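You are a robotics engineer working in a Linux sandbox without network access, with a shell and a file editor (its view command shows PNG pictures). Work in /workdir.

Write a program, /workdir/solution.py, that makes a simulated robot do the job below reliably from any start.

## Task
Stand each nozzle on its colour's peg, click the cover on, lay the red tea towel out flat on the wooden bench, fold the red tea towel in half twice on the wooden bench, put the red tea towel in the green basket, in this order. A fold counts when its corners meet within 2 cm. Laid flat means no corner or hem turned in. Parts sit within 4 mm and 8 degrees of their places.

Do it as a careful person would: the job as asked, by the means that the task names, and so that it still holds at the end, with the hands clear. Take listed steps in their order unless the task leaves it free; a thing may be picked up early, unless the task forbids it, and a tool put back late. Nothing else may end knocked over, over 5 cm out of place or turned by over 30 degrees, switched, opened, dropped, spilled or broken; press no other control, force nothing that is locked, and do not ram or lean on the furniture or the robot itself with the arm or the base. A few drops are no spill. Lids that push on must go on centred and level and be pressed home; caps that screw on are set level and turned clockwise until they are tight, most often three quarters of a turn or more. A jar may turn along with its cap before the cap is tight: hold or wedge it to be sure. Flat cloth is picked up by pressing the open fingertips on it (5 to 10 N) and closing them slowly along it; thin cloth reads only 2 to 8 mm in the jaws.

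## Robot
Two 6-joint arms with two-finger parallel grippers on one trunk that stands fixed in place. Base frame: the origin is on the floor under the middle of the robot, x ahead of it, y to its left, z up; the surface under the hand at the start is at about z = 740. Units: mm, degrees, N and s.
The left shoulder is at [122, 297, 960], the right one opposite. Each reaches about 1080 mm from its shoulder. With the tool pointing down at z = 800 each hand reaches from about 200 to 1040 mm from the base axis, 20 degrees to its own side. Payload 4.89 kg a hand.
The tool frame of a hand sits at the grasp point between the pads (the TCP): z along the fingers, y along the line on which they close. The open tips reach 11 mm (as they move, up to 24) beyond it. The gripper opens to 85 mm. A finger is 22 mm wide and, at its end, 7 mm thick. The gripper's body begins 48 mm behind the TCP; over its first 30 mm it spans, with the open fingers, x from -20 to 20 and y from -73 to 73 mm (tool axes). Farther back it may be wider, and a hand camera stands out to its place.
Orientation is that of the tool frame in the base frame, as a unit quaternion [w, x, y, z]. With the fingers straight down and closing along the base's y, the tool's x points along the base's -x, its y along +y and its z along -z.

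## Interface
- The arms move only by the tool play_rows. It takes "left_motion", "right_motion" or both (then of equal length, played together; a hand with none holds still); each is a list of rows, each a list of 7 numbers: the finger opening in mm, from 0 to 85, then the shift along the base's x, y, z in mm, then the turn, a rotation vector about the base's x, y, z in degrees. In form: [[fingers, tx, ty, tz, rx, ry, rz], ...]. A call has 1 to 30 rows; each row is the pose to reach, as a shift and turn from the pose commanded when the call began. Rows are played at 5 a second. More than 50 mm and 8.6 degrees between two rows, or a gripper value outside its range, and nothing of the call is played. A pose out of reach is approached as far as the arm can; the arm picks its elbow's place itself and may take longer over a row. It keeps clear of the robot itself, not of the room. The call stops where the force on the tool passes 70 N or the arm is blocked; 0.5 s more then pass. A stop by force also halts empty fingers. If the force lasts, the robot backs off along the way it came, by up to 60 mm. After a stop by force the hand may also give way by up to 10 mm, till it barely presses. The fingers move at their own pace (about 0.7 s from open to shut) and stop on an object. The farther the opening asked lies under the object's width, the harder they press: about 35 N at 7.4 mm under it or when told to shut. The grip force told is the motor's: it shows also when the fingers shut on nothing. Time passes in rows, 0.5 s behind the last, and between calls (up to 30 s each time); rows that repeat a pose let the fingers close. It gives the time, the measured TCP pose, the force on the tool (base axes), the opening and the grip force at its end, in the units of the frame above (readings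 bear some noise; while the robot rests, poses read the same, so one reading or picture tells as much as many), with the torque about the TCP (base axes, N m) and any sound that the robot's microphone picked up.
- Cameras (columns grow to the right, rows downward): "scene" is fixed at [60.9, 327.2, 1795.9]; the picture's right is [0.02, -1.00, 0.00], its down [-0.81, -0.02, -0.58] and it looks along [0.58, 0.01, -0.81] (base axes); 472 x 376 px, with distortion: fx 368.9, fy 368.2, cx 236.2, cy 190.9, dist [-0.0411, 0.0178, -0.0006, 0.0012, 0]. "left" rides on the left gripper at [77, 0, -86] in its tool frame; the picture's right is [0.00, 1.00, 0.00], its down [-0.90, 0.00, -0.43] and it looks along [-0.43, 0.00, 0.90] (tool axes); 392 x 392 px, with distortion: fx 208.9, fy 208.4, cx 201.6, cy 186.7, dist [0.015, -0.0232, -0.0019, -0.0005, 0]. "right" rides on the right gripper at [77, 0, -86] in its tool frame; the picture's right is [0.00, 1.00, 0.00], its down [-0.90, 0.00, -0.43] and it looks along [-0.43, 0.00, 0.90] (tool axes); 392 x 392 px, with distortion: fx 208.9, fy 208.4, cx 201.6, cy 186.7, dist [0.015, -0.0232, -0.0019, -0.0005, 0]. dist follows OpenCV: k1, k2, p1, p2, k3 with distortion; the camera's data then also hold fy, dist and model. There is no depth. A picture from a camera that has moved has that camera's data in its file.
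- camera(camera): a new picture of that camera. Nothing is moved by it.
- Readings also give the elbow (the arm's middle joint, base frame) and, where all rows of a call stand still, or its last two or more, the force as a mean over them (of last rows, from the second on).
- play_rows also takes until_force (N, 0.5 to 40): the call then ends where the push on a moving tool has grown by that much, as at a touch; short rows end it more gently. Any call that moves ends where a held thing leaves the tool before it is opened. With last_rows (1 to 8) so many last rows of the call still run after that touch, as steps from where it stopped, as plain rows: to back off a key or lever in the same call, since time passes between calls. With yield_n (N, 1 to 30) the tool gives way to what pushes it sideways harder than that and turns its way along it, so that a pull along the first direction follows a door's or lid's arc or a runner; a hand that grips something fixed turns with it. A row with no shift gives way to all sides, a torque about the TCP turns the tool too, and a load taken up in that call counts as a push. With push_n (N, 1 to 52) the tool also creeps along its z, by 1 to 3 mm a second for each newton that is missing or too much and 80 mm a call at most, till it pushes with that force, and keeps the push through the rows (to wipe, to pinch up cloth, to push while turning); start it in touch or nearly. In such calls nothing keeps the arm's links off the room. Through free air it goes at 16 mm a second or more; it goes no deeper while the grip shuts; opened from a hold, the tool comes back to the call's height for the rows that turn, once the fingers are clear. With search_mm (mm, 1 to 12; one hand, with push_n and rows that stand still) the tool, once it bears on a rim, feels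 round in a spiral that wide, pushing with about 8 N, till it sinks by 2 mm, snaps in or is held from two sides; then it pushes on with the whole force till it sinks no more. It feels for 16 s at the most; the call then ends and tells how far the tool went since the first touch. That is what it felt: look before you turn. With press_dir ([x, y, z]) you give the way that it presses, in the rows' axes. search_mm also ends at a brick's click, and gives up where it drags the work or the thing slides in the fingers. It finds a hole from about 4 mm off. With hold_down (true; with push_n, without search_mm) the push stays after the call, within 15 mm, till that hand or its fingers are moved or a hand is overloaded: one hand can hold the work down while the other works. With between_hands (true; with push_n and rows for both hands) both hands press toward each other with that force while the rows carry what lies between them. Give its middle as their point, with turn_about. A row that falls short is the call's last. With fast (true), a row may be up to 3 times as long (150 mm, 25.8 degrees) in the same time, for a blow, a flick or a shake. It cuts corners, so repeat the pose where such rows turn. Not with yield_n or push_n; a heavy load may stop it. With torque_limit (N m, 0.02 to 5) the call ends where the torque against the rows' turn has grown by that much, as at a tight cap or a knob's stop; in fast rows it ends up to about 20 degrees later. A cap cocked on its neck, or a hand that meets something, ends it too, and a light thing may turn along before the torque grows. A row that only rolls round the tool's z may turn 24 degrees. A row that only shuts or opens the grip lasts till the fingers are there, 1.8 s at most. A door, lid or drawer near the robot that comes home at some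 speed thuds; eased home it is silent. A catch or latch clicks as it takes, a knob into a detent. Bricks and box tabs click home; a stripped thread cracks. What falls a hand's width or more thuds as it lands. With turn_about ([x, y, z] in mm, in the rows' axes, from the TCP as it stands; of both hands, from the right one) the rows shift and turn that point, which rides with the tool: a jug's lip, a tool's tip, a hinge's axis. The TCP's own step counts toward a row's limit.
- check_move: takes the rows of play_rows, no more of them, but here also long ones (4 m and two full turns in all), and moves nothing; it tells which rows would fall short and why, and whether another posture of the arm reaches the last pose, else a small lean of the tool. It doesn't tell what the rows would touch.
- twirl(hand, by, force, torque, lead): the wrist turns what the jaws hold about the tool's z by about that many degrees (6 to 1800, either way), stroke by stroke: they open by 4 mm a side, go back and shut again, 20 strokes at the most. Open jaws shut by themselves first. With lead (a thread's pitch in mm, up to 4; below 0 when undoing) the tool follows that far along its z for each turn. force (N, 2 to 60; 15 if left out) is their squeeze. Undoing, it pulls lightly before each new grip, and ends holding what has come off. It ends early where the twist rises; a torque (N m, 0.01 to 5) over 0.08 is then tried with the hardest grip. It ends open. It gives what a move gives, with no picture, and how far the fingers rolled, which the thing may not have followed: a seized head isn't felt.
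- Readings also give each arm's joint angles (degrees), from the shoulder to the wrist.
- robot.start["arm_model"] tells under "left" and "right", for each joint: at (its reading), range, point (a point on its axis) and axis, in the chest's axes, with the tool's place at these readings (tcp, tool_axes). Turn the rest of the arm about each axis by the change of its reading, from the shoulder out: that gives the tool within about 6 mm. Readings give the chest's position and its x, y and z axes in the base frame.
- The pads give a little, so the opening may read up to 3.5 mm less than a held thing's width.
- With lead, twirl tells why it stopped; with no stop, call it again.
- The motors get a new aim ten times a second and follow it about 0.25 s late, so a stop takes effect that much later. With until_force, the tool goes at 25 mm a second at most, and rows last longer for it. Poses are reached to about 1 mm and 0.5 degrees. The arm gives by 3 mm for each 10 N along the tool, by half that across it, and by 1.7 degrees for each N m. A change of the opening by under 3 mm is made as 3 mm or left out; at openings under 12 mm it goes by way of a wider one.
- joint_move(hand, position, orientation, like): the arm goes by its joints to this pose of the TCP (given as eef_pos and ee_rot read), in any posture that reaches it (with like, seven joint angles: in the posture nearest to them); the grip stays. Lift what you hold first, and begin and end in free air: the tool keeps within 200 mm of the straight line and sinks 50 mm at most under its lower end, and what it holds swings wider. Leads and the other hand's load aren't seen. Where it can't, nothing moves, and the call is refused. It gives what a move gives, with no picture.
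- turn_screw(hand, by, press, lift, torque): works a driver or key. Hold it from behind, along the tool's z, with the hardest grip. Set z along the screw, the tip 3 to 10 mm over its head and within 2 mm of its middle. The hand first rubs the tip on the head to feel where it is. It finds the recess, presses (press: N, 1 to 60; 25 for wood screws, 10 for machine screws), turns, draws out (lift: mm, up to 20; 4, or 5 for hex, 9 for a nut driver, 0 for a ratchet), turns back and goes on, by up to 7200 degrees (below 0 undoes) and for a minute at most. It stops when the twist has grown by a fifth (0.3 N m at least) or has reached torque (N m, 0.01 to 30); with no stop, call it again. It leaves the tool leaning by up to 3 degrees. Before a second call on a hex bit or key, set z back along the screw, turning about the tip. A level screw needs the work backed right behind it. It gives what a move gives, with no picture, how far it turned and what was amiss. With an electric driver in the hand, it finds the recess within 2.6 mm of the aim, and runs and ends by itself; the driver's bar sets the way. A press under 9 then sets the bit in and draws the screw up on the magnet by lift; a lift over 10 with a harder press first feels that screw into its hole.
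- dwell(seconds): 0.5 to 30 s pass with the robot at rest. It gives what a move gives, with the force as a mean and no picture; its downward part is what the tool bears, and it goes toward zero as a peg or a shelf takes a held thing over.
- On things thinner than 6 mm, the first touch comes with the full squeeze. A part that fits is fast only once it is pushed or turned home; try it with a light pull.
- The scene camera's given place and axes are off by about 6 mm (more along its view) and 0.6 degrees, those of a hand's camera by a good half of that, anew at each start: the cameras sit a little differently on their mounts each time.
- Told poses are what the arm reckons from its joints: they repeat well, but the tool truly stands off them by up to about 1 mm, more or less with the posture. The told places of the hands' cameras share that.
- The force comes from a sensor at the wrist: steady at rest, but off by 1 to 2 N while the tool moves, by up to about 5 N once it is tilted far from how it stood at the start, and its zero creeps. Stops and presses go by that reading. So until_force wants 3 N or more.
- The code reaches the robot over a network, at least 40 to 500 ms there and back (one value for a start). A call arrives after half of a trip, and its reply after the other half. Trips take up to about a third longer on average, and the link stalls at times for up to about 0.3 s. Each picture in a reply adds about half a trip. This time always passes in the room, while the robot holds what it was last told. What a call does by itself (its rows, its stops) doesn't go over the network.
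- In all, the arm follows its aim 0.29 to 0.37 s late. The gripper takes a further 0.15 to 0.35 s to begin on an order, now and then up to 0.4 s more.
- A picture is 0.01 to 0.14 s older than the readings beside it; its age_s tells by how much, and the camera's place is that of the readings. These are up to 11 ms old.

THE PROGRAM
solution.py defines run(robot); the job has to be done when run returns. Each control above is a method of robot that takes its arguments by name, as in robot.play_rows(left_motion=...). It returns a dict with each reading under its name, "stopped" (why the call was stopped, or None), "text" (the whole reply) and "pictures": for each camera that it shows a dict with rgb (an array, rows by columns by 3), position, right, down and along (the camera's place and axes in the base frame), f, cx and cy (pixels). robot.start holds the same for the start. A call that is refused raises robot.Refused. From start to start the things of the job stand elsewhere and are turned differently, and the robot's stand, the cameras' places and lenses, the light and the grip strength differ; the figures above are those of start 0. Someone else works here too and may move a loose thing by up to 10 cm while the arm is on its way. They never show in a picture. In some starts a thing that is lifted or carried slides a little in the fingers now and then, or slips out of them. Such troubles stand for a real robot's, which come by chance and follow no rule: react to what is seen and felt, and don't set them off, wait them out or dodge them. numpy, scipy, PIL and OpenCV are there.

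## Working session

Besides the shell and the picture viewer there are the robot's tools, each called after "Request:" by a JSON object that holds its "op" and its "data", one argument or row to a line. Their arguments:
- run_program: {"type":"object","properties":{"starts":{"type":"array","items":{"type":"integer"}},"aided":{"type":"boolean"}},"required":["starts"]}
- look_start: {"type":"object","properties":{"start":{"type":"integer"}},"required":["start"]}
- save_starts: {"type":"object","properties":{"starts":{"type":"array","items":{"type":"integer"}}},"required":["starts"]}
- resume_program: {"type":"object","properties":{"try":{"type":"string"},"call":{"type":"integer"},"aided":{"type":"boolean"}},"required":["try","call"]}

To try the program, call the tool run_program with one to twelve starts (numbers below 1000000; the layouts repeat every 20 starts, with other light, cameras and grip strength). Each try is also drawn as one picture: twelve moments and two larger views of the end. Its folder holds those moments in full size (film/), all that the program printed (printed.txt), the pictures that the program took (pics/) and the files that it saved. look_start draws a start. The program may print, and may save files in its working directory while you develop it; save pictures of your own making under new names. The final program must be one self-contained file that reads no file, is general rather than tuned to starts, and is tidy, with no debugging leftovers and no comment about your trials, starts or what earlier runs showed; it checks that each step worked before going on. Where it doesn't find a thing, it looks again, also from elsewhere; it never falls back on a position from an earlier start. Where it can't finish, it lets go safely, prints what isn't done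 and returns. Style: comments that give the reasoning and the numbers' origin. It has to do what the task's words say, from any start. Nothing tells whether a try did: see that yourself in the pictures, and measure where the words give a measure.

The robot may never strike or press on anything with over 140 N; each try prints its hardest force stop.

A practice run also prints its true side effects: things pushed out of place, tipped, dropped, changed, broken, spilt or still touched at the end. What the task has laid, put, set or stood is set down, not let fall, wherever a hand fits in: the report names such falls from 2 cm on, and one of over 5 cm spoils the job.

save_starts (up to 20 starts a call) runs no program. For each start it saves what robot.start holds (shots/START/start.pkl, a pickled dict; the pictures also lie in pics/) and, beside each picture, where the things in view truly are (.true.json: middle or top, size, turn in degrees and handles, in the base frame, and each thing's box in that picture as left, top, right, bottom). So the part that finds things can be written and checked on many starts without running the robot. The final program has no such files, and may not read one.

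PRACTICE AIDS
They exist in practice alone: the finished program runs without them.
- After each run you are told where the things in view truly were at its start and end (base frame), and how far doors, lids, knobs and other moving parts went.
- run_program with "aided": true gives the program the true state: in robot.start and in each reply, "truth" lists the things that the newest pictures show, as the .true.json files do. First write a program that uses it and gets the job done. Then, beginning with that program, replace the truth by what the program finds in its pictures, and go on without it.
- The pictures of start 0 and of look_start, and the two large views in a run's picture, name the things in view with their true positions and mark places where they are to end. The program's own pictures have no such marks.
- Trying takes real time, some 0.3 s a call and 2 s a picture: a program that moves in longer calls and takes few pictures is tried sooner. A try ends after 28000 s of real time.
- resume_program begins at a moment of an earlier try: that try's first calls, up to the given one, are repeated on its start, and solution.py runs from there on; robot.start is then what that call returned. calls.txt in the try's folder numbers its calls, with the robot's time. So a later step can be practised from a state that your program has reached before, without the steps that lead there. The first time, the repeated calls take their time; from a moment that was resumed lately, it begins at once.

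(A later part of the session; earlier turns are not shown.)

Request:
{"op": "run_program", "data": {
  "starts": [100,112,113,114,115,118,119,121,130,136,137,151],
  "aided": true
}}

```text
start 100: the program ran to its end; ended at 331 s after 128 calls; force stops 0; side effects: none; picture: runs/163_start100/film.png
truly, at the start (base frame, mm): red piping nozzle middle [477.0, 197.0, 766.0], turned -135.0 degrees; orange piping nozzle middle [368.0, 222.0, 766.0], turned -135.0 degrees; yellow piping nozzle middle [544.0, 130.0, 766.0], turned -135.0 degrees; green piping nozzle middle [410.0, 264.0, 766.0], turned -135.0 degrees; blue piping nozzle middle [502.0, 88.0, 766.0], turned -135.0 degrees; purple piping nozzle middle [435.0, 155.0, 766.0], turned -135.0 degrees; case cover middle [504.0, 334.0, 784.0], turned -135.0 degrees; red tea towel middle [741.0, 460.0, 759.0], its own corners [[838.0, 461.0, 741.0], [822.0, 387.0, 741.0], [622.0, 502.0, 741.0], [749.0, 606.0, 741.0]], 26% lying open; wooden bench top [890.0, 327.0, 740.0], turned -135.0 degrees; towel basket top [979.0, 673.0, 744.0], turned -162.0 degrees; nozzle leaflet middle [830.0, -63.0, 873.0], turned -139.0 degrees; nozzle case middle [614.0, 224.0, 765.0], turned -135.0 degrees; nozzle tray middle [511.0, 231.0, 746.0], turned -135.0 degrees
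truly, at the end (base frame, mm): red piping nozzle middle [477.0, 197.0, 766.0], turned -135.0 degrees; orange piping nozzle middle [368.0, 222.0, 766.0], turned -135.0 degrees; yellow piping nozzle middle [544.0, 130.0, 766.0], turned -135.0 degrees; green piping nozzle middle [410.0, 264.0, 766.0], turned -135.0 degrees; blue piping nozzle middle [502.0, 88.0, 766.0], turned -135.0 degrees; purple piping nozzle middle [435.0, 155.0, 766.0], turned -135.0 degrees; case cover middle [504.0, 334.0, 784.0], turned -135.0 degrees; red tea towel middle [634.0, 498.0, 744.0], its own corners [[511.0, 511.0, 741.0], [514.0, 510.0, 743.0], [508.0, 515.0, 747.0], [510.0, 512.0, 757.0]], 26% lying open; wooden bench top [890.0, 327.0, 740.0], turned -135.0 degrees; towel basket top [992.0, 684.0, 744.0], turned -162.0 degrees; nozzle case middle [614.0, 224.0, 765.0], turned -135.0 degrees

start 112: the program ran to its end; ended at 331 s after 134 calls; force stops 0; side effects: none; picture: runs/163_start112/film.png
truly, at the start (base frame, mm): red piping nozzle middle [477.0, 197.0, 766.0], turned -135.0 degrees; orange piping nozzle middle [368.0, 222.0, 766.0], turned -135.0 degrees; yellow piping nozzle middle [544.0, 130.0, 766.0], turned -135.0 degrees; green piping nozzle middle [410.0, 264.0, 766.0], turned -135.0 degrees; blue piping nozzle middle [502.0, 88.0, 766.0], turned -135.0 degrees; purple piping nozzle middle [435.0, 155.0, 766.0], turned -135.0 degrees; case cover middle [504.0, 334.0, 784.0], turned -135.0 degrees; red tea towel middle [741.0, 460.0, 759.0], its own corners [[838.0, 461.0, 741.0], [822.0, 387.0, 741.0], [622.0, 502.0, 741.0], [749.0, 606.0, 741.0]], 26% lying open; wooden bench top [890.0, 327.0, 740.0], turned -135.0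 degrees; towel basket top [997.0, 671.0, 744.0], turned -123.0 degrees; nozzle leaflet middle [838.0, -126.0, 873.0], turned -134.0 degrees; nozzle tray middle [511.0, 231.0, 746.0], turned -135.0 degrees; nozzle case middle [614.0, 224.0, 765.0], turned -135.0 degrees
truly, at the end (base frame, mm): red piping nozzle middle [477.0, 197.0, 766.0], turned -135.0 degrees; orange piping nozzle middle [368.0, 222.0, 766.0], turned -135.0 degrees; yellow piping nozzle middle [544.0, 130.0, 766.0], turned -135.0 degrees; green piping nozzle middle [410.0, 264.0, 766.0], turned -135.0 degrees; blue piping nozzle middle [502.0, 88.0, 766.0], turned -135.0 degrees; purple piping nozzle middle [435.0, 155.0, 766.0], turned -135.0 degrees; case cover middle [504.0, 334.0, 784.0], turned -135.0 degrees; red tea towel middle [632.0, 492.0, 745.0], its own corners [[512.0, 506.0, 741.0], [513.0, 500.0, 742.0], [504.0, 512.0, 740.0], [509.0, 506.0, 753.0]], 26% lying open; wooden bench top [890.0, 327.0, 740.0], turned -135.0 degrees; towel basket top [997.0, 671.0, 744.0], turned -123.0 degrees; nozzle case middle [614.0, 224.0, 765.0], turned -135.0 degrees

start 113: the program ran to its end; ended at 302 s after 134 calls; force stops 0; side effects: none; picture: runs/163_start113/film.png
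truly, at the start (base frame, mm): red piping nozzle middle [513.0, 303.0, 766.0], turned -135.0 degrees; orange piping nozzle middle [403.0, 328.0, 766.0], turned -135.0 degrees; yellow piping nozzle middle [580.0, 236.0, 766.0], turned -135.0 degrees; green piping nozzle middle [445.0, 371.0, 766.0], turned -135.0 degrees; blue piping nozzle middle [537.0, 194.0, 766.0], turned -135.0 degrees; purple piping nozzle middle [470.0, 261.0, 766.0], turned -135.0 degrees; case cover middle [540.0, 441.0, 784.0], turned -135.0 degrees; red tea towel middle [777.0, 566.0, 759.0], its own corners [[874.0, 567.0, 741.0], [857.0, 493.0, 741.0], [657.0, 608.0, 741.0], [785.0, 712.0, 741.0]], 26% lying open; wooden bench top [925.0, 433.0, 740.0], turned -135.0 degrees; towel basket top [1006.0, 792.0, 744.0], turned -139.0 degrees; nozzle tray middle [547.0, 337.0, 746.0], turned -135.0 degrees; nozzle leaflet middle [853.0, 34.0, 873.0], turned -138.0 degrees; nozzle case middle [650.0, 330.0, 765.0], turned -135.0 degrees
truly, at the end (base frame, mm): red piping nozzle middle [513.0, 303.0, 766.0], turned -135.0 degrees; orange piping nozzle middle [403.0, 328.0, 766.0], turned -135.0 degrees; yellow piping nozzle middle [580.0, 236.0, 766.0], turned -135.0 degrees; blue piping nozzle middle [537.0, 194.0, 766.0], turned -135.0 degrees; purple piping nozzle middle [470.0, 261.0, 766.0], turned -135.0 degrees; case cover middle [540.0, 441.0, 784.0], turned -135.0 degrees; red tea towel middle [667.0, 602.0, 745.0], its own corners [[546.0, 617.0, 741.0], [547.0, 613.0, 742.0], [540.0, 624.0, 743.0], [544.0, 613.0, 755.0]], 26% lying open; wooden bench top [925.0, 433.0, 740.0], turned -135.0 degrees; towel basket top [1006.0, 792.0, 744.0], turned -139.0 degrees; nozzle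 case middle [650.0, 330.0, 765.0], turned -135.0 degrees

start 114: the program ran to its end; ended at 299 s after 123 calls; force stops 0; side effects: none; picture: runs/163_start114/film.png
truly, at the start (base frame, mm): red piping nozzle middle [477.0, 197.0, 766.0], turned -135.0 degrees; orange piping nozzle middle [368.0, 222.0, 766.0], turned -135.0 degrees; yellow piping nozzle middle [544.0, 130.0, 766.0], turned -135.0 degrees; green piping nozzle middle [410.0, 264.0, 766.0], turned -135.0 degrees; blue piping nozzle middle [502.0, 88.0, 766.0], turned -135.0 degrees; purple piping nozzle middle [435.0, 155.0, 766.0], turned -135.0 degrees; case cover middle [504.0, 334.0, 784.0], turned -135.0 degrees; red tea towel middle [741.0, 460.0, 759.0], its own corners [[838.0, 461.0, 741.0], [822.0, 387.0, 741.0], [622.0, 502.0, 741.0], [749.0, 606.0, 741.0]], 26% lying open; wooden bench top [890.0, 327.0, 740.0], turned -135.0 degrees; towel basket top [963.0, 647.0, 744.0], turned -159.0 degrees; nozzle leaflet middle [855.0, -52.0, 873.0], turned -141.0 degrees; nozzle case middle [614.0, 224.0, 765.0], turned -135.0 degrees; nozzle tray middle [511.0, 231.0, 746.0], turned -135.0 degrees
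truly, at the end (base frame, mm): red piping nozzle middle [477.0, 197.0, 766.0], turned -135.0 degrees; orange piping nozzle middle [368.0, 222.0, 766.0], turned -135.0 degrees; yellow piping nozzle middle [544.0, 130.0, 766.0], turned -135.0 degrees; green piping nozzle middle [410.0, 264.0, 766.0], turned -135.0 degrees; blue piping nozzle middle [502.0, 88.0, 766.0], turned -135.0 degrees; purple piping nozzle middle [435.0, 155.0, 766.0], turned -135.0 degrees; case cover middle [504.0, 334.0, 784.0], turned -135.0 degrees; red tea towel middle [636.0, 501.0, 745.0], its own corners [[515.0, 517.0, 741.0], [514.0, 512.0, 742.0], [511.0, 518.0, 750.0], [517.0, 518.0, 760.0]], 26% lying open; wooden bench top [890.0, 327.0, 740.0], turned -135.0 degrees; towel basket top [994.0, 679.0, 744.0], turned -159.0 degrees; nozzle case middle [614.0, 224.0, 765.0], turned -135.0 degrees

start 115: the program ran to its end; ended at 327 s after 134 calls; force stops 0; side effects: none; picture: runs/163_start115/film.png
truly, at the start (base frame, mm): red piping nozzle middle [477.0, 197.0, 766.0], turned -135.0 degrees; orange piping nozzle middle [368.0, 222.0, 766.0], turned -135.0 degrees; yellow piping nozzle middle [544.0, 130.0, 766.0], turned -135.0 degrees; green piping nozzle middle [410.0, 264.0, 766.0], turned -135.0 degrees; blue piping nozzle middle [502.0, 88.0, 766.0], turned -135.0 degrees; purple piping nozzle middle [435.0, 155.0, 766.0], turned -135.0 degrees; case cover middle [504.0, 334.0, 784.0], turned -135.0 degrees; red tea towel middle [741.0, 460.0, 759.0], its own corners [[838.0, 461.0, 741.0], [822.0, 387.0, 741.0], [622.0, 502.0, 741.0], [749.0, 606.0, 741.0]], 26% lying open; wooden bench top [890.0, 327.0, 740.0], turned -135.0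 degrees; towel basket top [959.0, 657.0, 744.0], turned -140.0 degrees; nozzle leaflet middle [835.0, -117.0, 873.0], turned -133.0 degrees; nozzle case middle [614.0, 224.0, 765.0], turned -135.0 degrees; nozzle tray middle [511.0, 231.0, 746.0], turned -135.0 degrees
truly, at the end (base frame, mm): red piping nozzle middle [477.0, 197.0, 766.0], turned -135.0 degrees; orange piping nozzle middle [368.0, 222.0, 766.0], turned -135.0 degrees; yellow piping nozzle middle [544.0, 130.0, 766.0], turned -135.0 degrees; green piping nozzle middle [410.0, 264.0, 766.0], turned -135.0 degrees; blue piping nozzle middle [502.0, 88.0, 766.0], turned -135.0 degrees; purple piping nozzle middle [435.0, 155.0, 766.0], turned -135.0 degrees; case cover middle [504.0, 334.0, 784.0], turned -135.0 degrees; red tea towel middle [634.0, 490.0, 746.0], its own corners [[513.0, 491.0, 742.0], [516.0, 506.0, 742.0], [510.0, 507.0, 743.0], [508.0, 510.0, 752.0]], 26% lying open; wooden bench top [890.0, 327.0, 740.0], turned -135.0 degrees; towel basket top [962.0, 660.0, 744.0], turned -140.0 degrees; nozzle case middle [614.0, 224.0, 765.0], turned -135.0 degrees

start 118: the program ran to its end; ended at 393 s after 167 calls; force stops 0; side effects: none; picture: runs/163_start118/film.png
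truly, at the start (base frame, mm): red piping nozzle middle [477.0, 197.0, 766.0], turned -135.0 degrees; orange piping nozzle middle [368.0, 222.0, 766.0], turned -135.0 degrees; yellow piping nozzle middle [544.0, 130.0, 766.0], turned -135.0 degrees; green piping nozzle middle [410.0, 264.0, 766.0], turned -135.0 degrees; blue piping nozzle middle [502.0, 88.0, 766.0], turned -135.0 degrees; purple piping nozzle middle [435.0, 155.0, 766.0], turned -135.0 degrees; case cover middle [504.0, 334.0, 784.0], turned -135.0 degrees; red tea towel middle [741.0, 460.0, 759.0], its own corners [[838.0, 461.0, 741.0], [822.0, 387.0, 741.0], [622.0, 502.0, 741.0], [749.0, 606.0, 741.0]], 26% lying open; wooden bench top [890.0, 327.0, 740.0], turned -135.0 degrees; nozzle case middle [614.0, 224.0, 765.0], turned -135.0 degrees; nozzle tray middle [511.0, 231.0, 746.0], turned -135.0 degrees; nozzle leaflet middle [891.0, -49.0, 873.0], turned -139.0 degrees
truly, at the end (base frame, mm): red piping nozzle middle [477.0, 197.0, 766.0], turned -135.0 degrees; orange piping nozzle middle [368.0, 222.0, 766.0], turned -135.0 degrees; yellow piping nozzle middle [544.0, 130.0, 766.0], turned -135.0 degrees; green piping nozzle middle [410.0, 264.0, 766.0], turned -135.0 degrees; blue piping nozzle middle [502.0, 88.0, 766.0], turned -135.0 degrees; purple piping nozzle middle [435.0, 155.0, 766.0], turned -135.0 degrees; case cover middle [504.0, 334.0, 784.0], turned -135.0 degrees; red tea towel middle [631.0, 501.0, 745.0], its own corners [[510.0, 513.0, 741.0], [504.0, 502.0, 743.0], [503.0, 516.0, 751.0], [513.0, 517.0, 758.0]], 26% lying open; wooden bench top [890.0, 327.0, 740.0], turned -135.0 degrees; towel basket top [984.0, 685.0, 744.0], turned -159.0 degrees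; nozzle case middle [614.0, 224.0, 765.0], turned -135.0 degrees

start 119: the program ran to its end; ended at 326 s after 141 calls; force stops 0; side effects: towel basket was pushed out of place; picture: runs/163_start119/film.png
truly, at the start (base frame, mm): red piping nozzle middle [548.0, 127.0, 766.0], turned -135.0 degrees; orange piping nozzle middle [438.0, 151.0, 766.0], turned -135.0 degrees; yellow piping nozzle middle [615.0, 59.0, 766.0], turned -135.0 degrees; green piping nozzle middle [481.0, 194.0, 766.0], turned -135.0 degrees; blue piping nozzle middle [573.0, 17.0, 766.0], turned -135.0 degrees; purple piping nozzle middle [506.0, 84.0, 766.0], turned -135.0 degrees; case cover middle [575.0, 264.0, 784.0], turned -135.0 degrees; red tea towel middle [812.0, 389.0, 759.0], its own corners [[909.0, 390.0, 741.0], [893.0, 317.0, 741.0], [693.0, 431.0, 741.0], [820.0, 535.0, 741.0]], 26% lying open; wooden bench top [960.0, 256.0, 740.0], turned -135.0 degrees; towel basket top [970.0, 573.0, 744.0], turned -129.0 degrees; nozzle tray middle [582.0, 161.0, 746.0], turned -135.0 degrees; nozzle case middle [685.0, 153.0, 765.0], turned -135.0 degrees; nozzle leaflet middle [905.0, -156.0, 873.0], turned -140.0 degrees
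truly, at the end (base frame, mm): red piping nozzle middle [548.0, 127.0, 766.0], turned -135.0 degrees; orange piping nozzle middle [438.0, 151.0, 766.0], turned -135.0 degrees; yellow piping nozzle middle [615.0, 59.0, 766.0], turned -135.0 degrees; green piping nozzle middle [481.0, 194.0, 766.0], turned -135.0 degrees; blue piping nozzle middle [573.0, 17.0, 766.0], turned -135.0 degrees; purple piping nozzle middle [506.0, 84.0, 766.0], turned -135.0 degrees; case cover middle [575.0, 264.0, 784.0], turned -135.0 degrees; red tea towel middle [702.0, 421.0, 744.0], its own corners [[581.0, 436.0, 741.0], [583.0, 431.0, 742.0], [573.0, 440.0, 745.0], [579.0, 434.0, 754.0]], 26% lying open; wooden bench top [960.0, 256.0, 740.0], turned -135.0 degrees; towel basket top [1007.0, 609.0, 744.0], turned -130.0 degrees; nozzle case middle [685.0, 153.0, 765.0], turned -135.0 degrees

start 121: the program ran to its end; ended at 272 s after 131 calls; force stops 0; side effects: none; picture: runs/163_start121/film.png
truly, at the start (base frame, mm): red piping nozzle middle [548.0, 127.0, 766.0], turned -135.0 degrees; orange piping nozzle middle [438.0, 151.0, 766.0], turned -135.0 degrees; yellow piping nozzle middle [615.0, 59.0, 766.0], turned -135.0 degrees; green piping nozzle middle [481.0, 194.0, 766.0], turned -135.0 degrees; blue piping nozzle middle [573.0, 17.0, 766.0], turned -135.0 degrees; purple piping nozzle middle [506.0, 84.0, 766.0], turned -135.0 degrees; case cover middle [575.0, 264.0, 784.0], turned -135.0 degrees; red tea towel middle [812.0, 389.0, 759.0], its own corners [[909.0, 390.0, 741.0], [893.0, 317.0, 741.0], [693.0, 431.0, 741.0], [820.0, 535.0, 741.0]], 26% lying open; wooden bench top [960.0, 256.0, 740.0], turned -135.0 degrees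; towel basket top [1059.0, 611.0, 744.0], turned -147.0 degrees; nozzle tray middle [582.0, 161.0, 746.0], turned -135.0 degrees; nozzle leaflet middle [932.0, -121.0, 873.0], turned -129.0 degrees; nozzle case middle [685.0, 153.0, 765.0], turned -135.0 degrees
truly, at the end (base frame, mm): red piping nozzle middle [548.0, 127.0, 766.0], turned -135.0 degrees; orange piping nozzle middle [438.0, 151.0, 766.0], turned -135.0 degrees; yellow piping nozzle middle [615.0, 59.0, 766.0], turned -135.0 degrees; green piping nozzle middle [481.0, 194.0, 766.0], turned -135.0 degrees; blue piping nozzle middle [573.0, 17.0, 766.0], turned -135.0 degrees; purple piping nozzle middle [506.0, 84.0, 766.0], turned -135.0 degrees; case cover middle [575.0, 264.0, 784.0], turned -135.0 degrees; red tea towel middle [706.0, 429.0, 744.0], its own corners [[586.0, 444.0, 741.0], [588.0, 442.0, 743.0], [578.0, 449.0, 744.0], [582.0, 445.0, 754.0]], 26% lying open; wooden bench top [960.0, 256.0, 740.0], turned -135.0 degrees; towel basket top [1059.0, 611.0, 744.0], turned -147.0 degrees; nozzle case middle [685.0, 153.0, 765.0], turned -135.0 degrees

start 130: the program ran to its end; ended at 250 s after 119 calls; force stops 0; side effects: none; picture: runs/163_start130/film.png
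truly, at the start (base frame, mm): red piping nozzle middle [477.0, 197.0, 766.0], turned -135.0 degrees; orange piping nozzle middle [368.0, 222.0, 766.0], turned -135.0 degrees; yellow piping nozzle middle [544.0, 130.0, 766.0], turned -135.0 degrees; green piping nozzle middle [410.0, 264.0, 766.0], turned -135.0 degrees; blue piping nozzle middle [502.0, 88.0, 766.0], turned -135.0 degrees; purple piping nozzle middle [435.0, 155.0, 766.0], turned -135.0 degrees; case cover middle [504.0, 334.0, 784.0], turned -135.0 degrees; red tea towel middle [741.0, 460.0, 759.0], its own corners [[838.0, 461.0, 741.0], [822.0, 387.0, 741.0], [622.0, 502.0, 741.0], [749.0, 606.0, 741.0]], 26% lying open; wooden bench top [890.0, 327.0, 740.0], turned -135.0 degrees; nozzle leaflet middle [800.0, -91.0, 873.0], turned -127.0 degrees; nozzle case middle [614.0, 224.0, 765.0], turned -135.0 degrees; nozzle tray middle [511.0, 231.0, 746.0], turned -135.0 degrees
truly, at the end (base frame, mm): red piping nozzle middle [477.0, 197.0, 766.0], turned -135.0 degrees; orange piping nozzle middle [368.0, 222.0, 766.0], turned -135.0 degrees; yellow piping nozzle middle [544.0, 130.0, 766.0], turned -135.0 degrees; green piping nozzle middle [410.0, 264.0, 766.0], turned -135.0 degrees; blue piping nozzle middle [502.0, 88.0, 766.0], turned -135.0 degrees; purple piping nozzle middle [435.0, 155.0, 766.0], turned -135.0 degrees; case cover middle [504.0, 334.0, 784.0], turned -135.0 degrees; red tea towel middle [638.0, 499.0, 745.0], its own corners [[521.0, 517.0, 741.0], [518.0, 510.0, 742.0], [509.0, 515.0, 743.0], [514.0, 514.0, 755.0]], 26% lying open; wooden bench top [890.0, 327.0, 740.0], turned -135.0 degrees; towel basket top [1013.0, 692.0, 744.0], turned -152.0 degrees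; nozzle case middle [614.0, 224.0, 765.0], turned -135.0 degrees

start 136: the program ran to its end; ended at 274 s after 124 calls; force stops 0; side effects: none; picture: runs/163_start136/film.png
truly, at the start (base frame, mm): red piping nozzle middle [548.0, 268.0, 766.0], turned -135.0 degrees; orange piping nozzle middle [438.0, 293.0, 766.0], turned -135.0 degrees; yellow piping nozzle middle [615.0, 201.0, 766.0], turned -135.0 degrees; green piping nozzle middle [481.0, 335.0, 766.0], turned -135.0 degrees; blue piping nozzle middle [573.0, 158.0, 766.0], turned -135.0 degrees; purple piping nozzle middle [506.0, 226.0, 766.0], turned -135.0 degrees; case cover middle [575.0, 405.0, 784.0], turned -135.0 degrees; red tea towel middle [812.0, 530.0, 759.0], its own corners [[909.0, 532.0, 741.0], [893.0, 458.0, 741.0], [693.0, 573.0, 741.0], [820.0, 677.0, 741.0]], 26% lying open; wooden bench top [960.0, 397.0, 740.0], turned -135.0 degrees; towel basket top [1008.0, 721.0, 744.0], turned -119.0 degrees; nozzle tray middle [582.0, 302.0, 746.0], turned -135.0 degrees; nozzle case middle [685.0, 295.0, 765.0], turned -135.0 degrees
truly, at the end (base frame, mm): red piping nozzle middle [548.0, 268.0, 766.0], turned -135.0 degrees; orange piping nozzle middle [438.0, 293.0, 766.0], turned -135.0 degrees; yellow piping nozzle middle [615.0, 201.0, 766.0], turned -135.0 degrees; green piping nozzle middle [481.0, 335.0, 766.0], turned -135.0 degrees; blue piping nozzle middle [573.0, 158.0, 766.0], turned -135.0 degrees; purple piping nozzle middle [506.0, 226.0, 766.0], turned -135.0 degrees; case cover middle [575.0, 405.0, 784.0], turned -135.0 degrees; red tea towel middle [702.0, 566.0, 744.0], its own corners [[581.0, 582.0, 741.0], [583.0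, 579.0, 742.0], [574.0, 583.0, 744.0], [579.0, 579.0, 754.0]], 26% lying open; wooden bench top [960.0, 397.0, 740.0], turned -135.0 degrees; towel basket top [1038.0, 750.0, 744.0], turned -119.0 degrees; nozzle case middle [685.0, 295.0, 765.0], turned -135.0 degrees

start 137: the program ran to its end; ended at 267 s after 108 calls; force stops 0; side effects: none; picture: runs/163_start137/film.png
truly, at the start (base frame, mm): red piping nozzle middle [477.0, 197.0, 766.0], turned -135.0 degrees; orange piping nozzle middle [368.0, 222.0, 766.0], turned -135.0 degrees; yellow piping nozzle middle [544.0, 130.0, 766.0], turned -135.0 degrees; green piping nozzle middle [410.0, 264.0, 766.0], turned -135.0 degrees; blue piping nozzle middle [502.0, 88.0, 766.0], turned -135.0 degrees; purple piping nozzle middle [435.0, 155.0, 766.0], turned -135.0 degrees; case cover middle [504.0, 334.0, 784.0], turned -135.0 degrees; red tea towel middle [741.0, 460.0, 759.0], its own corners [[838.0, 461.0, 741.0], [822.0, 387.0, 741.0], [622.0, 502.0, 741.0], [749.0, 606.0, 741.0]], 26% lying open; wooden bench top [890.0, 327.0, 740.0], turned -135.0 degrees; nozzle leaflet middle [824.0, -100.0, 873.0], turned -134.0 degrees; nozzle case middle [614.0, 224.0, 765.0], turned -135.0 degrees; nozzle tray middle [511.0, 231.0, 746.0], turned -135.0 degrees
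truly, at the end (base frame, mm): red piping nozzle middle [477.0, 197.0, 766.0], turned -135.0 degrees; orange piping nozzle middle [368.0, 222.0, 766.0], turned -135.0 degrees; yellow piping nozzle middle [544.0, 130.0, 766.0], turned -135.0 degrees; green piping nozzle middle [410.0, 264.0, 766.0], turned -135.0 degrees; blue piping nozzle middle [502.0, 88.0, 766.0], turned -135.0 degrees; purple piping nozzle middle [435.0, 155.0, 766.0], turned -135.0 degrees; case cover middle [504.0, 334.0, 784.0], turned -135.0 degrees; red tea towel middle [638.0, 498.0, 744.0], its own corners [[518.0, 514.0, 741.0], [518.0, 511.0, 742.0], [510.0, 514.0, 747.0], [513.0, 513.0, 754.0]], 26% lying open; wooden bench top [890.0, 327.0, 740.0], turned -135.0 degrees; towel basket top [955.0, 699.0, 744.0], turned -133.0 degrees; nozzle case middle [614.0, 224.0, 765.0], turned -135.0 degrees

start 151: the program ran to its end; ended at 305 s after 124 calls; force stops 0; side effects: towel basket was pushed out of place; picture: runs/163_start151/film.png
truly, at the start (base frame, mm): red piping nozzle middle [583.0, 233.0, 766.0], turned -135.0 degrees; orange piping nozzle middle [474.0, 257.0, 766.0], turned -135.0 degrees; yellow piping nozzle middle [651.0, 165.0, 766.0], turned -135.0 degrees; green piping nozzle middle [516.0, 300.0, 766.0], turned -135.0 degrees; blue piping nozzle middle [608.0, 123.0, 766.0], turned -135.0 degrees; purple piping nozzle middle [541.0, 190.0, 766.0], turned -135.0 degrees; case cover middle [610.0, 370.0, 784.0], turned -135.0 degrees; red tea towel middle [846.0, 495.0, 759.0], its own corners [[944.0, 497.0, 741.0], [928.0, 422.0, 741.0], [731.0, 543.0, 741.0], [847.0, 643.0, 741.0]], 26% lying open; wooden bench top [996.0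, 362.0, 740.0], turned -135.0 degrees; towel basket top [1039.0, 665.0, 744.0], turned -111.0 degrees; nozzle tray middle [617.0, 267.0, 746.0], turned -135.0 degrees; nozzle case middle [721.0, 260.0, 765.0], turned -135.0 degrees
truly, at the end (base frame, mm): red piping nozzle middle [583.0, 233.0, 766.0], turned -135.0 degrees; orange piping nozzle middle [474.0, 257.0, 766.0], turned -135.0 degrees; yellow piping nozzle middle [651.0, 165.0, 766.0], turned -135.0 degrees; green piping nozzle middle [516.0, 300.0, 766.0], turned -135.0 degrees; blue piping nozzle middle [608.0, 123.0, 766.0], turned -135.0 degrees; purple piping nozzle middle [541.0, 190.0, 766.0], turned -135.0 degrees; case cover middle [610.0, 370.0, 784.0], turned -135.0 degrees; red tea towel middle [736.0, 525.0, 745.0], its own corners [[617.0, 542.0, 741.0], [615.0, 534.0, 741.0], [608.0, 544.0, 743.0], [625.0, 541.0, 755.0]], 26% lying open; wooden bench top [996.0, 362.0, 740.0], turned -135.0 degrees; towel basket top [1087.0, 711.0, 744.0], turned -111.0 degrees; nozzle case middle [721.0, 260.0, 765.0], turned -135.0 degrees
```

```bash
cd /workdir; for d in runs/163_*; do echo $(basename $d) $(grep -E 'SPREAD folded|CRASH|SHORT' $d/trace.txt | cut -c1-150); done; python3 dev/packzoom.py 163
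```

```text
163_start100 [331] SPREAD folded 8 16 [[-135, 1, 1], [-134, 4, 3], [-135, -4, 7], [-135, 0, 17]] 0.26 18
163_start112 [331] SPREAD folded 15 15 [[-134, 1, 1], [-138, 6, 2], [-136, -9, 0], [-136, -1, 13]] 0.26 29
163_start113 [302] SPREAD folded 13 17 [[-132, 0, 1], [-134, 4, 2], [-131, -9, 3], [-136, 2, 15]] 0.26 24
163_start114 [298] SPREAD folded 7 19 [[-131, -1, 1], [-135, 2, 2], [-133, -4, 10], [-129, 0, 20]] 0.26 21
163_start115 [326] SPREAD folded 20 22 [[-146, 14, 2], [-133, 6, 2], [-137, 1, 3], [-136, -3, 12]] 0.26 41
163_start118 [392] SPREAD folded 17 23 [[-133, -2, 1], [-146, 2, 3], [-136, -9, 11], [-129, -3, 18]] 0.26 28
163_start119 [326] SPREAD folded 13 14 [[-135, 0, 1], [-137, 5, 2], [-138, -8, 5], [-138, 0, 14]] 0.26 22
163_start121 [272] SPREAD folded 12 14 [[-131, 1, 1], [-131, 4, 3], [-133, -8, 4], [-133, -2, 14]] 0.26 21
163_start130 [250] SPREAD folded 12 16 [[-125, 0, 1], [-132, 3, 2], [-135, -7, 3], [-132, -3, 15]] 0.26 21
163_start136 [274] SPREAD folded 10 13 [[-131, -1, 1], [-132, 2, 2], [-135, -7, 4], [-134, 0, 14]] 0.26 20
163_start137 [266] SPREAD folded 9 14 [[-127, 0, 1], [-129, 2, 2], [-133, -6, 7], [-131, -3, 14]] 0.26 19
163_start151 [304] SPREAD folded 17 21 [[-131, 1, 1], [-138, 6, 1], [-136, -6, 3], [-126, 8, 15]] 0.26 31
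```

View /tmp/m.jpg

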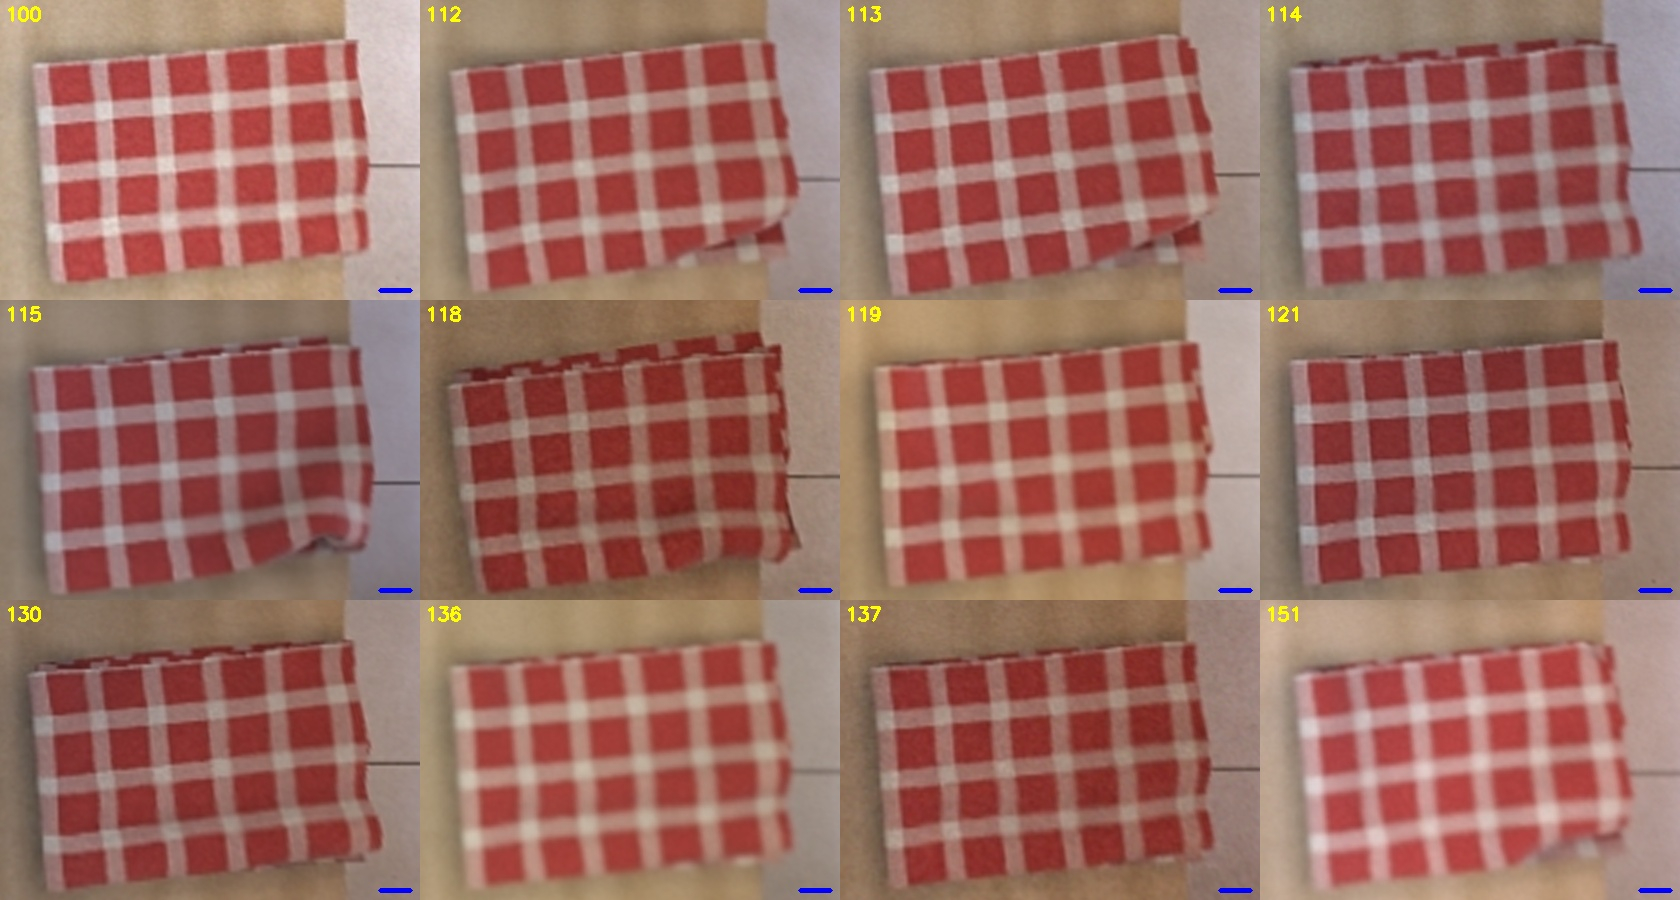

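```bash
cd /workdir && ls src old && wc -l src/* && grep -n "def carry_over" -A95 src/p4*
```

```text
old:
hook_v1.py
p1_085.py
p2_v1.py
p3_062.py
p3_084.py
p4_062.py
p4_084.py
v090
v099
v104
v107
v116
v127
v152

src:
p0_head.py
p1_case.py
p2_see.py
p3_towel.py
p4_fold.py
p5_basket.py
p6_run.py
  239 src/p0_head.py
  452 src/p1_case.py
  214 src/p2_see.py
  315 src/p3_towel.py
  244 src/p4_fold.py
  140 src/p5_basket.py
   44 src/p6_run.py
 1648 total
181:def carry_over(bench, start, depth):
182-    """Carry the strip's held end in an arch onto its free end, which the camera measures from the top."""
183-    arm, tilt = bench.arm, hanging_tilt(STRIP)
184-    goal = start - (LENGTH - 2 * depth) * direction(90 - tilt)
185-    rise = fold_path(start, goal, 165, 0)[:6]
186-    held = arm.go(*[bench.steep(spot, 12 + height, tilt) for spot, height, _ in rise], step=25, rest=2)
187-    strip = Towel(Plan(arm.look(), bench.zone))
188-    foot, inward = strip.side(-1, 45, 150)
189-    lying = strip.outline[strip.outline[:, 1] < 100]
190-    across, reach = (lying - foot) @ -left_of(inward), (lying - foot) @ inward
191-    width, end = np.median(across[across > 100]), np.median(reach[(abs(across - HOLD) < 25) & (reach < 80)])
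192-    trace("free end", foot, inward * 57.3, width, end)
193-    # The top layers creep some 7 mm inward when they are let go, and 5 mm more when the towel is laid in the basket.
194-    goal = foot + inward * (end + depth - 15) - left_of(inward) * (width / 2 - 71 + HOLD)
195-    # The crease's end droops and lands first.  It trails instead of tucking under if the hand comes in from its side,
196-    # but a swing of 100 mm would roll the opposite hem under.  Upright fingers bend the held hem into a stiff flange.
197-    fall = [bench.tips(spot - left_of(inward) * np.interp(height, [17, 22, 100, 177], [0, 6, 65, 25]), height,
198-                       np.interp(height, [17, 22, 48], [25, 57, 90]), 90 - heading(inward))
199-            for spot, height, _ in fold_path(start, goal + 15 * inward, 177, 22)[6:] + [(goal, 17, 1)]]
200-    held &= arm.go(*fall, step=25, rest=2)
201-    trace("goal", goal); rel(bench, 'down')
202-    bench.let_go(12)
203-    return held
204-
205-
206-def fold_by_hem(bench):
207-    """Take the doubled hem and make both folds with that hold.  Returns False if the fingers miss or lose it."""
208-    overhang = None
209-    for attempt in range(5):
210-        hold, inward = doubled_hem(bench, overhang)
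211-        along, square = hold[0] - hold[1] * inward[0], 90 - heading(inward)
212-        skew = bench.easy_skew(along, square)
213-        start = bench.take_hem(along, skew, scoop=True)
214-        if start is None:
215-            # The upper layer did not reach into the jaws.
216-            overhang = 5 - hold[1]
217-        elif attempt < 3 and corner_snapped_down(bench.arm):
218-            # The hem drooped too much, and its lower corner would stay bent under.
219-            rel(bench, 'snapped')
220-            bench.let_go(40)
221-            overhang = -5 - hold[1]
222-        else:
223-            rel(bench, 'held')
224-            depth = start[1] - hold[1]
225-            trace("hem skew", skew, square, depth)
226-            end = np.array([bench.zone.tray + 125, LENGTH - depth + 5])
227-            return hang_and_draw_in(bench, start, skew, skew - square, end) and carry_over(bench, end, depth)
228-    return False
229-
230-
231-def is_folded(pack):
232-    """A corner that misses the others by 20 mm makes the outline about 12 mm longer or 8 mm wider."""
233-    trace("pack", pack.length, pack.width); spread_now(pack.zone, 'folded')
234-    return abs(pack.length - 222) < 12 and abs(pack.width - 149) < 8
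235-
236-
237-def fold_twice(bench, towel):
238-    """Fold the flat towel, starting afresh if the fingers miss or lose it.  Returns whether the folds look right."""
239-    for attempt in range(4):
240-        if attempt:
241-            towel = lay_flat(bench)
242-        if turn_corner_over(bench, far_corner_out(bench, bench.draw_in(towel, 0))) and fold_by_hem(bench):
243-            return is_folded(bench.towel())
244-    raise Failed("the towel could not be folded")
```

```bash
cd /workdir && cat dev/final.py && diff -r old/v152 src | head -120
```

```text
"build the final solution.py: src without the practice-only statements; report unused names"
import ast,glob,re,sys
src=''.join(open(f).read() for f in sorted(glob.glob('/workdir/src/p*.py')))
DBG={'trace','rel','snap','spread_now','scene_shot','true_now','spread_later'}
lines=src.split('\n'); drop=set(); tree=ast.parse(src); keep=set()
for n in ast.walk(tree):
    if isinstance(n,ast.Expr) and isinstance(n.value,ast.Call) and getattr(n.value.func,'id','') in DBG: drop|=set(range(n.lineno-1,n.end_lineno))
    elif isinstance(n,ast.stmt): keep.add(n.lineno-1)
assert not drop&keep,[lines[i] for i in drop&keep]
out='\n'.join(l for i,l in enumerate(lines) if i not in drop); tree=ast.parse(out)
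assert not re.search(r'\bP\b[.\[]|truth|true_',out)
names=[n for n in ast.walk(tree)]; loads={n.id for n in names if isinstance(n,ast.Name) and isinstance(n.ctx,ast.Load)}|{n.attr for n in names if isinstance(n,ast.Attribute) and isinstance(n.ctx,ast.Load)}
for n in names:
    if isinstance(n,(ast.FunctionDef,ast.ClassDef)) and n.name not in loads|{'run','__init__'}: print('unused def',n.name)
    if isinstance(n,ast.Attribute) and isinstance(n.ctx,ast.Store) and n.attr not in loads: print('unused attr',n.attr)
    if isinstance(n,ast.Name) and isinstance(n.ctx,ast.Store) and n.id not in loads|{'_'}: print('unused name',n.id)
    if isinstance(n,ast.FunctionDef):
        l={m.id for m in ast.walk(n) if isinstance(m,ast.Name) and isinstance(m.ctx,ast.Load)}
        for m in ast.walk(n):
            k=m.id if isinstance(m,ast.Name) and isinstance(m.ctx,ast.Store) else m.arg if isinstance(m,ast.arg) else None
            if k and k not in l|{'_','self'}: print('unused local',n.name,k)
print('long lines',[i+1 for i,l in enumerate(out.split('\n')) if len(l)>130], len(out.split('\n')),'lines')
open(sys.argv[1] if len(sys.argv)>1 else '/workdir/solution.py','w').write(out)
diff -r old/v152/p4_fold.py src/p4_fold.py
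194,197c194,200
<     goal = foot + inward * (end + depth - 12) - left_of(inward) * (width / 2 - 71 + HOLD)
<     fall = fold_path(start, goal + 15 * inward, 177, 22)[6:] + [(goal, 17, 1)]
<     held &= arm.go(*[bench.tips(spot, height, np.interp(share, [0.5, 0.95], [90, 25]), 90 - heading(inward))
<                      for spot, height, share in fall], step=25, rest=2)
---
>     goal = foot + inward * (end + depth - 15) - left_of(inward) * (width / 2 - 71 + HOLD)
>     # The crease's end droops and lands first.  It trails instead of tucking under if the hand comes in from its side,
>     # but a swing of 100 mm would roll the opposite hem under.  Upright fingers bend the held hem into a stiff flange.
>     fall = [bench.tips(spot - left_of(inward) * np.interp(height, [17, 22, 100, 177], [0, 6, 65, 25]), height,
>                        np.interp(height, [17, 22, 48], [25, 57, 90]), 90 - heading(inward))
>             for spot, height, _ in fold_path(start, goal + 15 * inward, 177, 22)[6:] + [(goal, 17, 1)]]
>     held &= arm.go(*fall, step=25, rest=2)
Only in old/v152: solution.py
```

```bash
cd /workdir && sed -i 's/(end + depth - 15)/(end + depth - 13)/; s/The top layers creep some 7 mm inward/The top layers creep some 8 mm inward/' src/p4_fold.py && python3 dev/final.py && grep -n "depth - 13" solution.py && python3 -c "import ast;ast.parse(open('solution.py').read())" && mkdir -p old/v164 && cp src/* solution.py old/v164/
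```

```text
long lines [] 1604 lines
1384:    goal = foot + inward * (end + depth - 13) - left_of(inward) * (width / 2 - 71 + HOLD)
```

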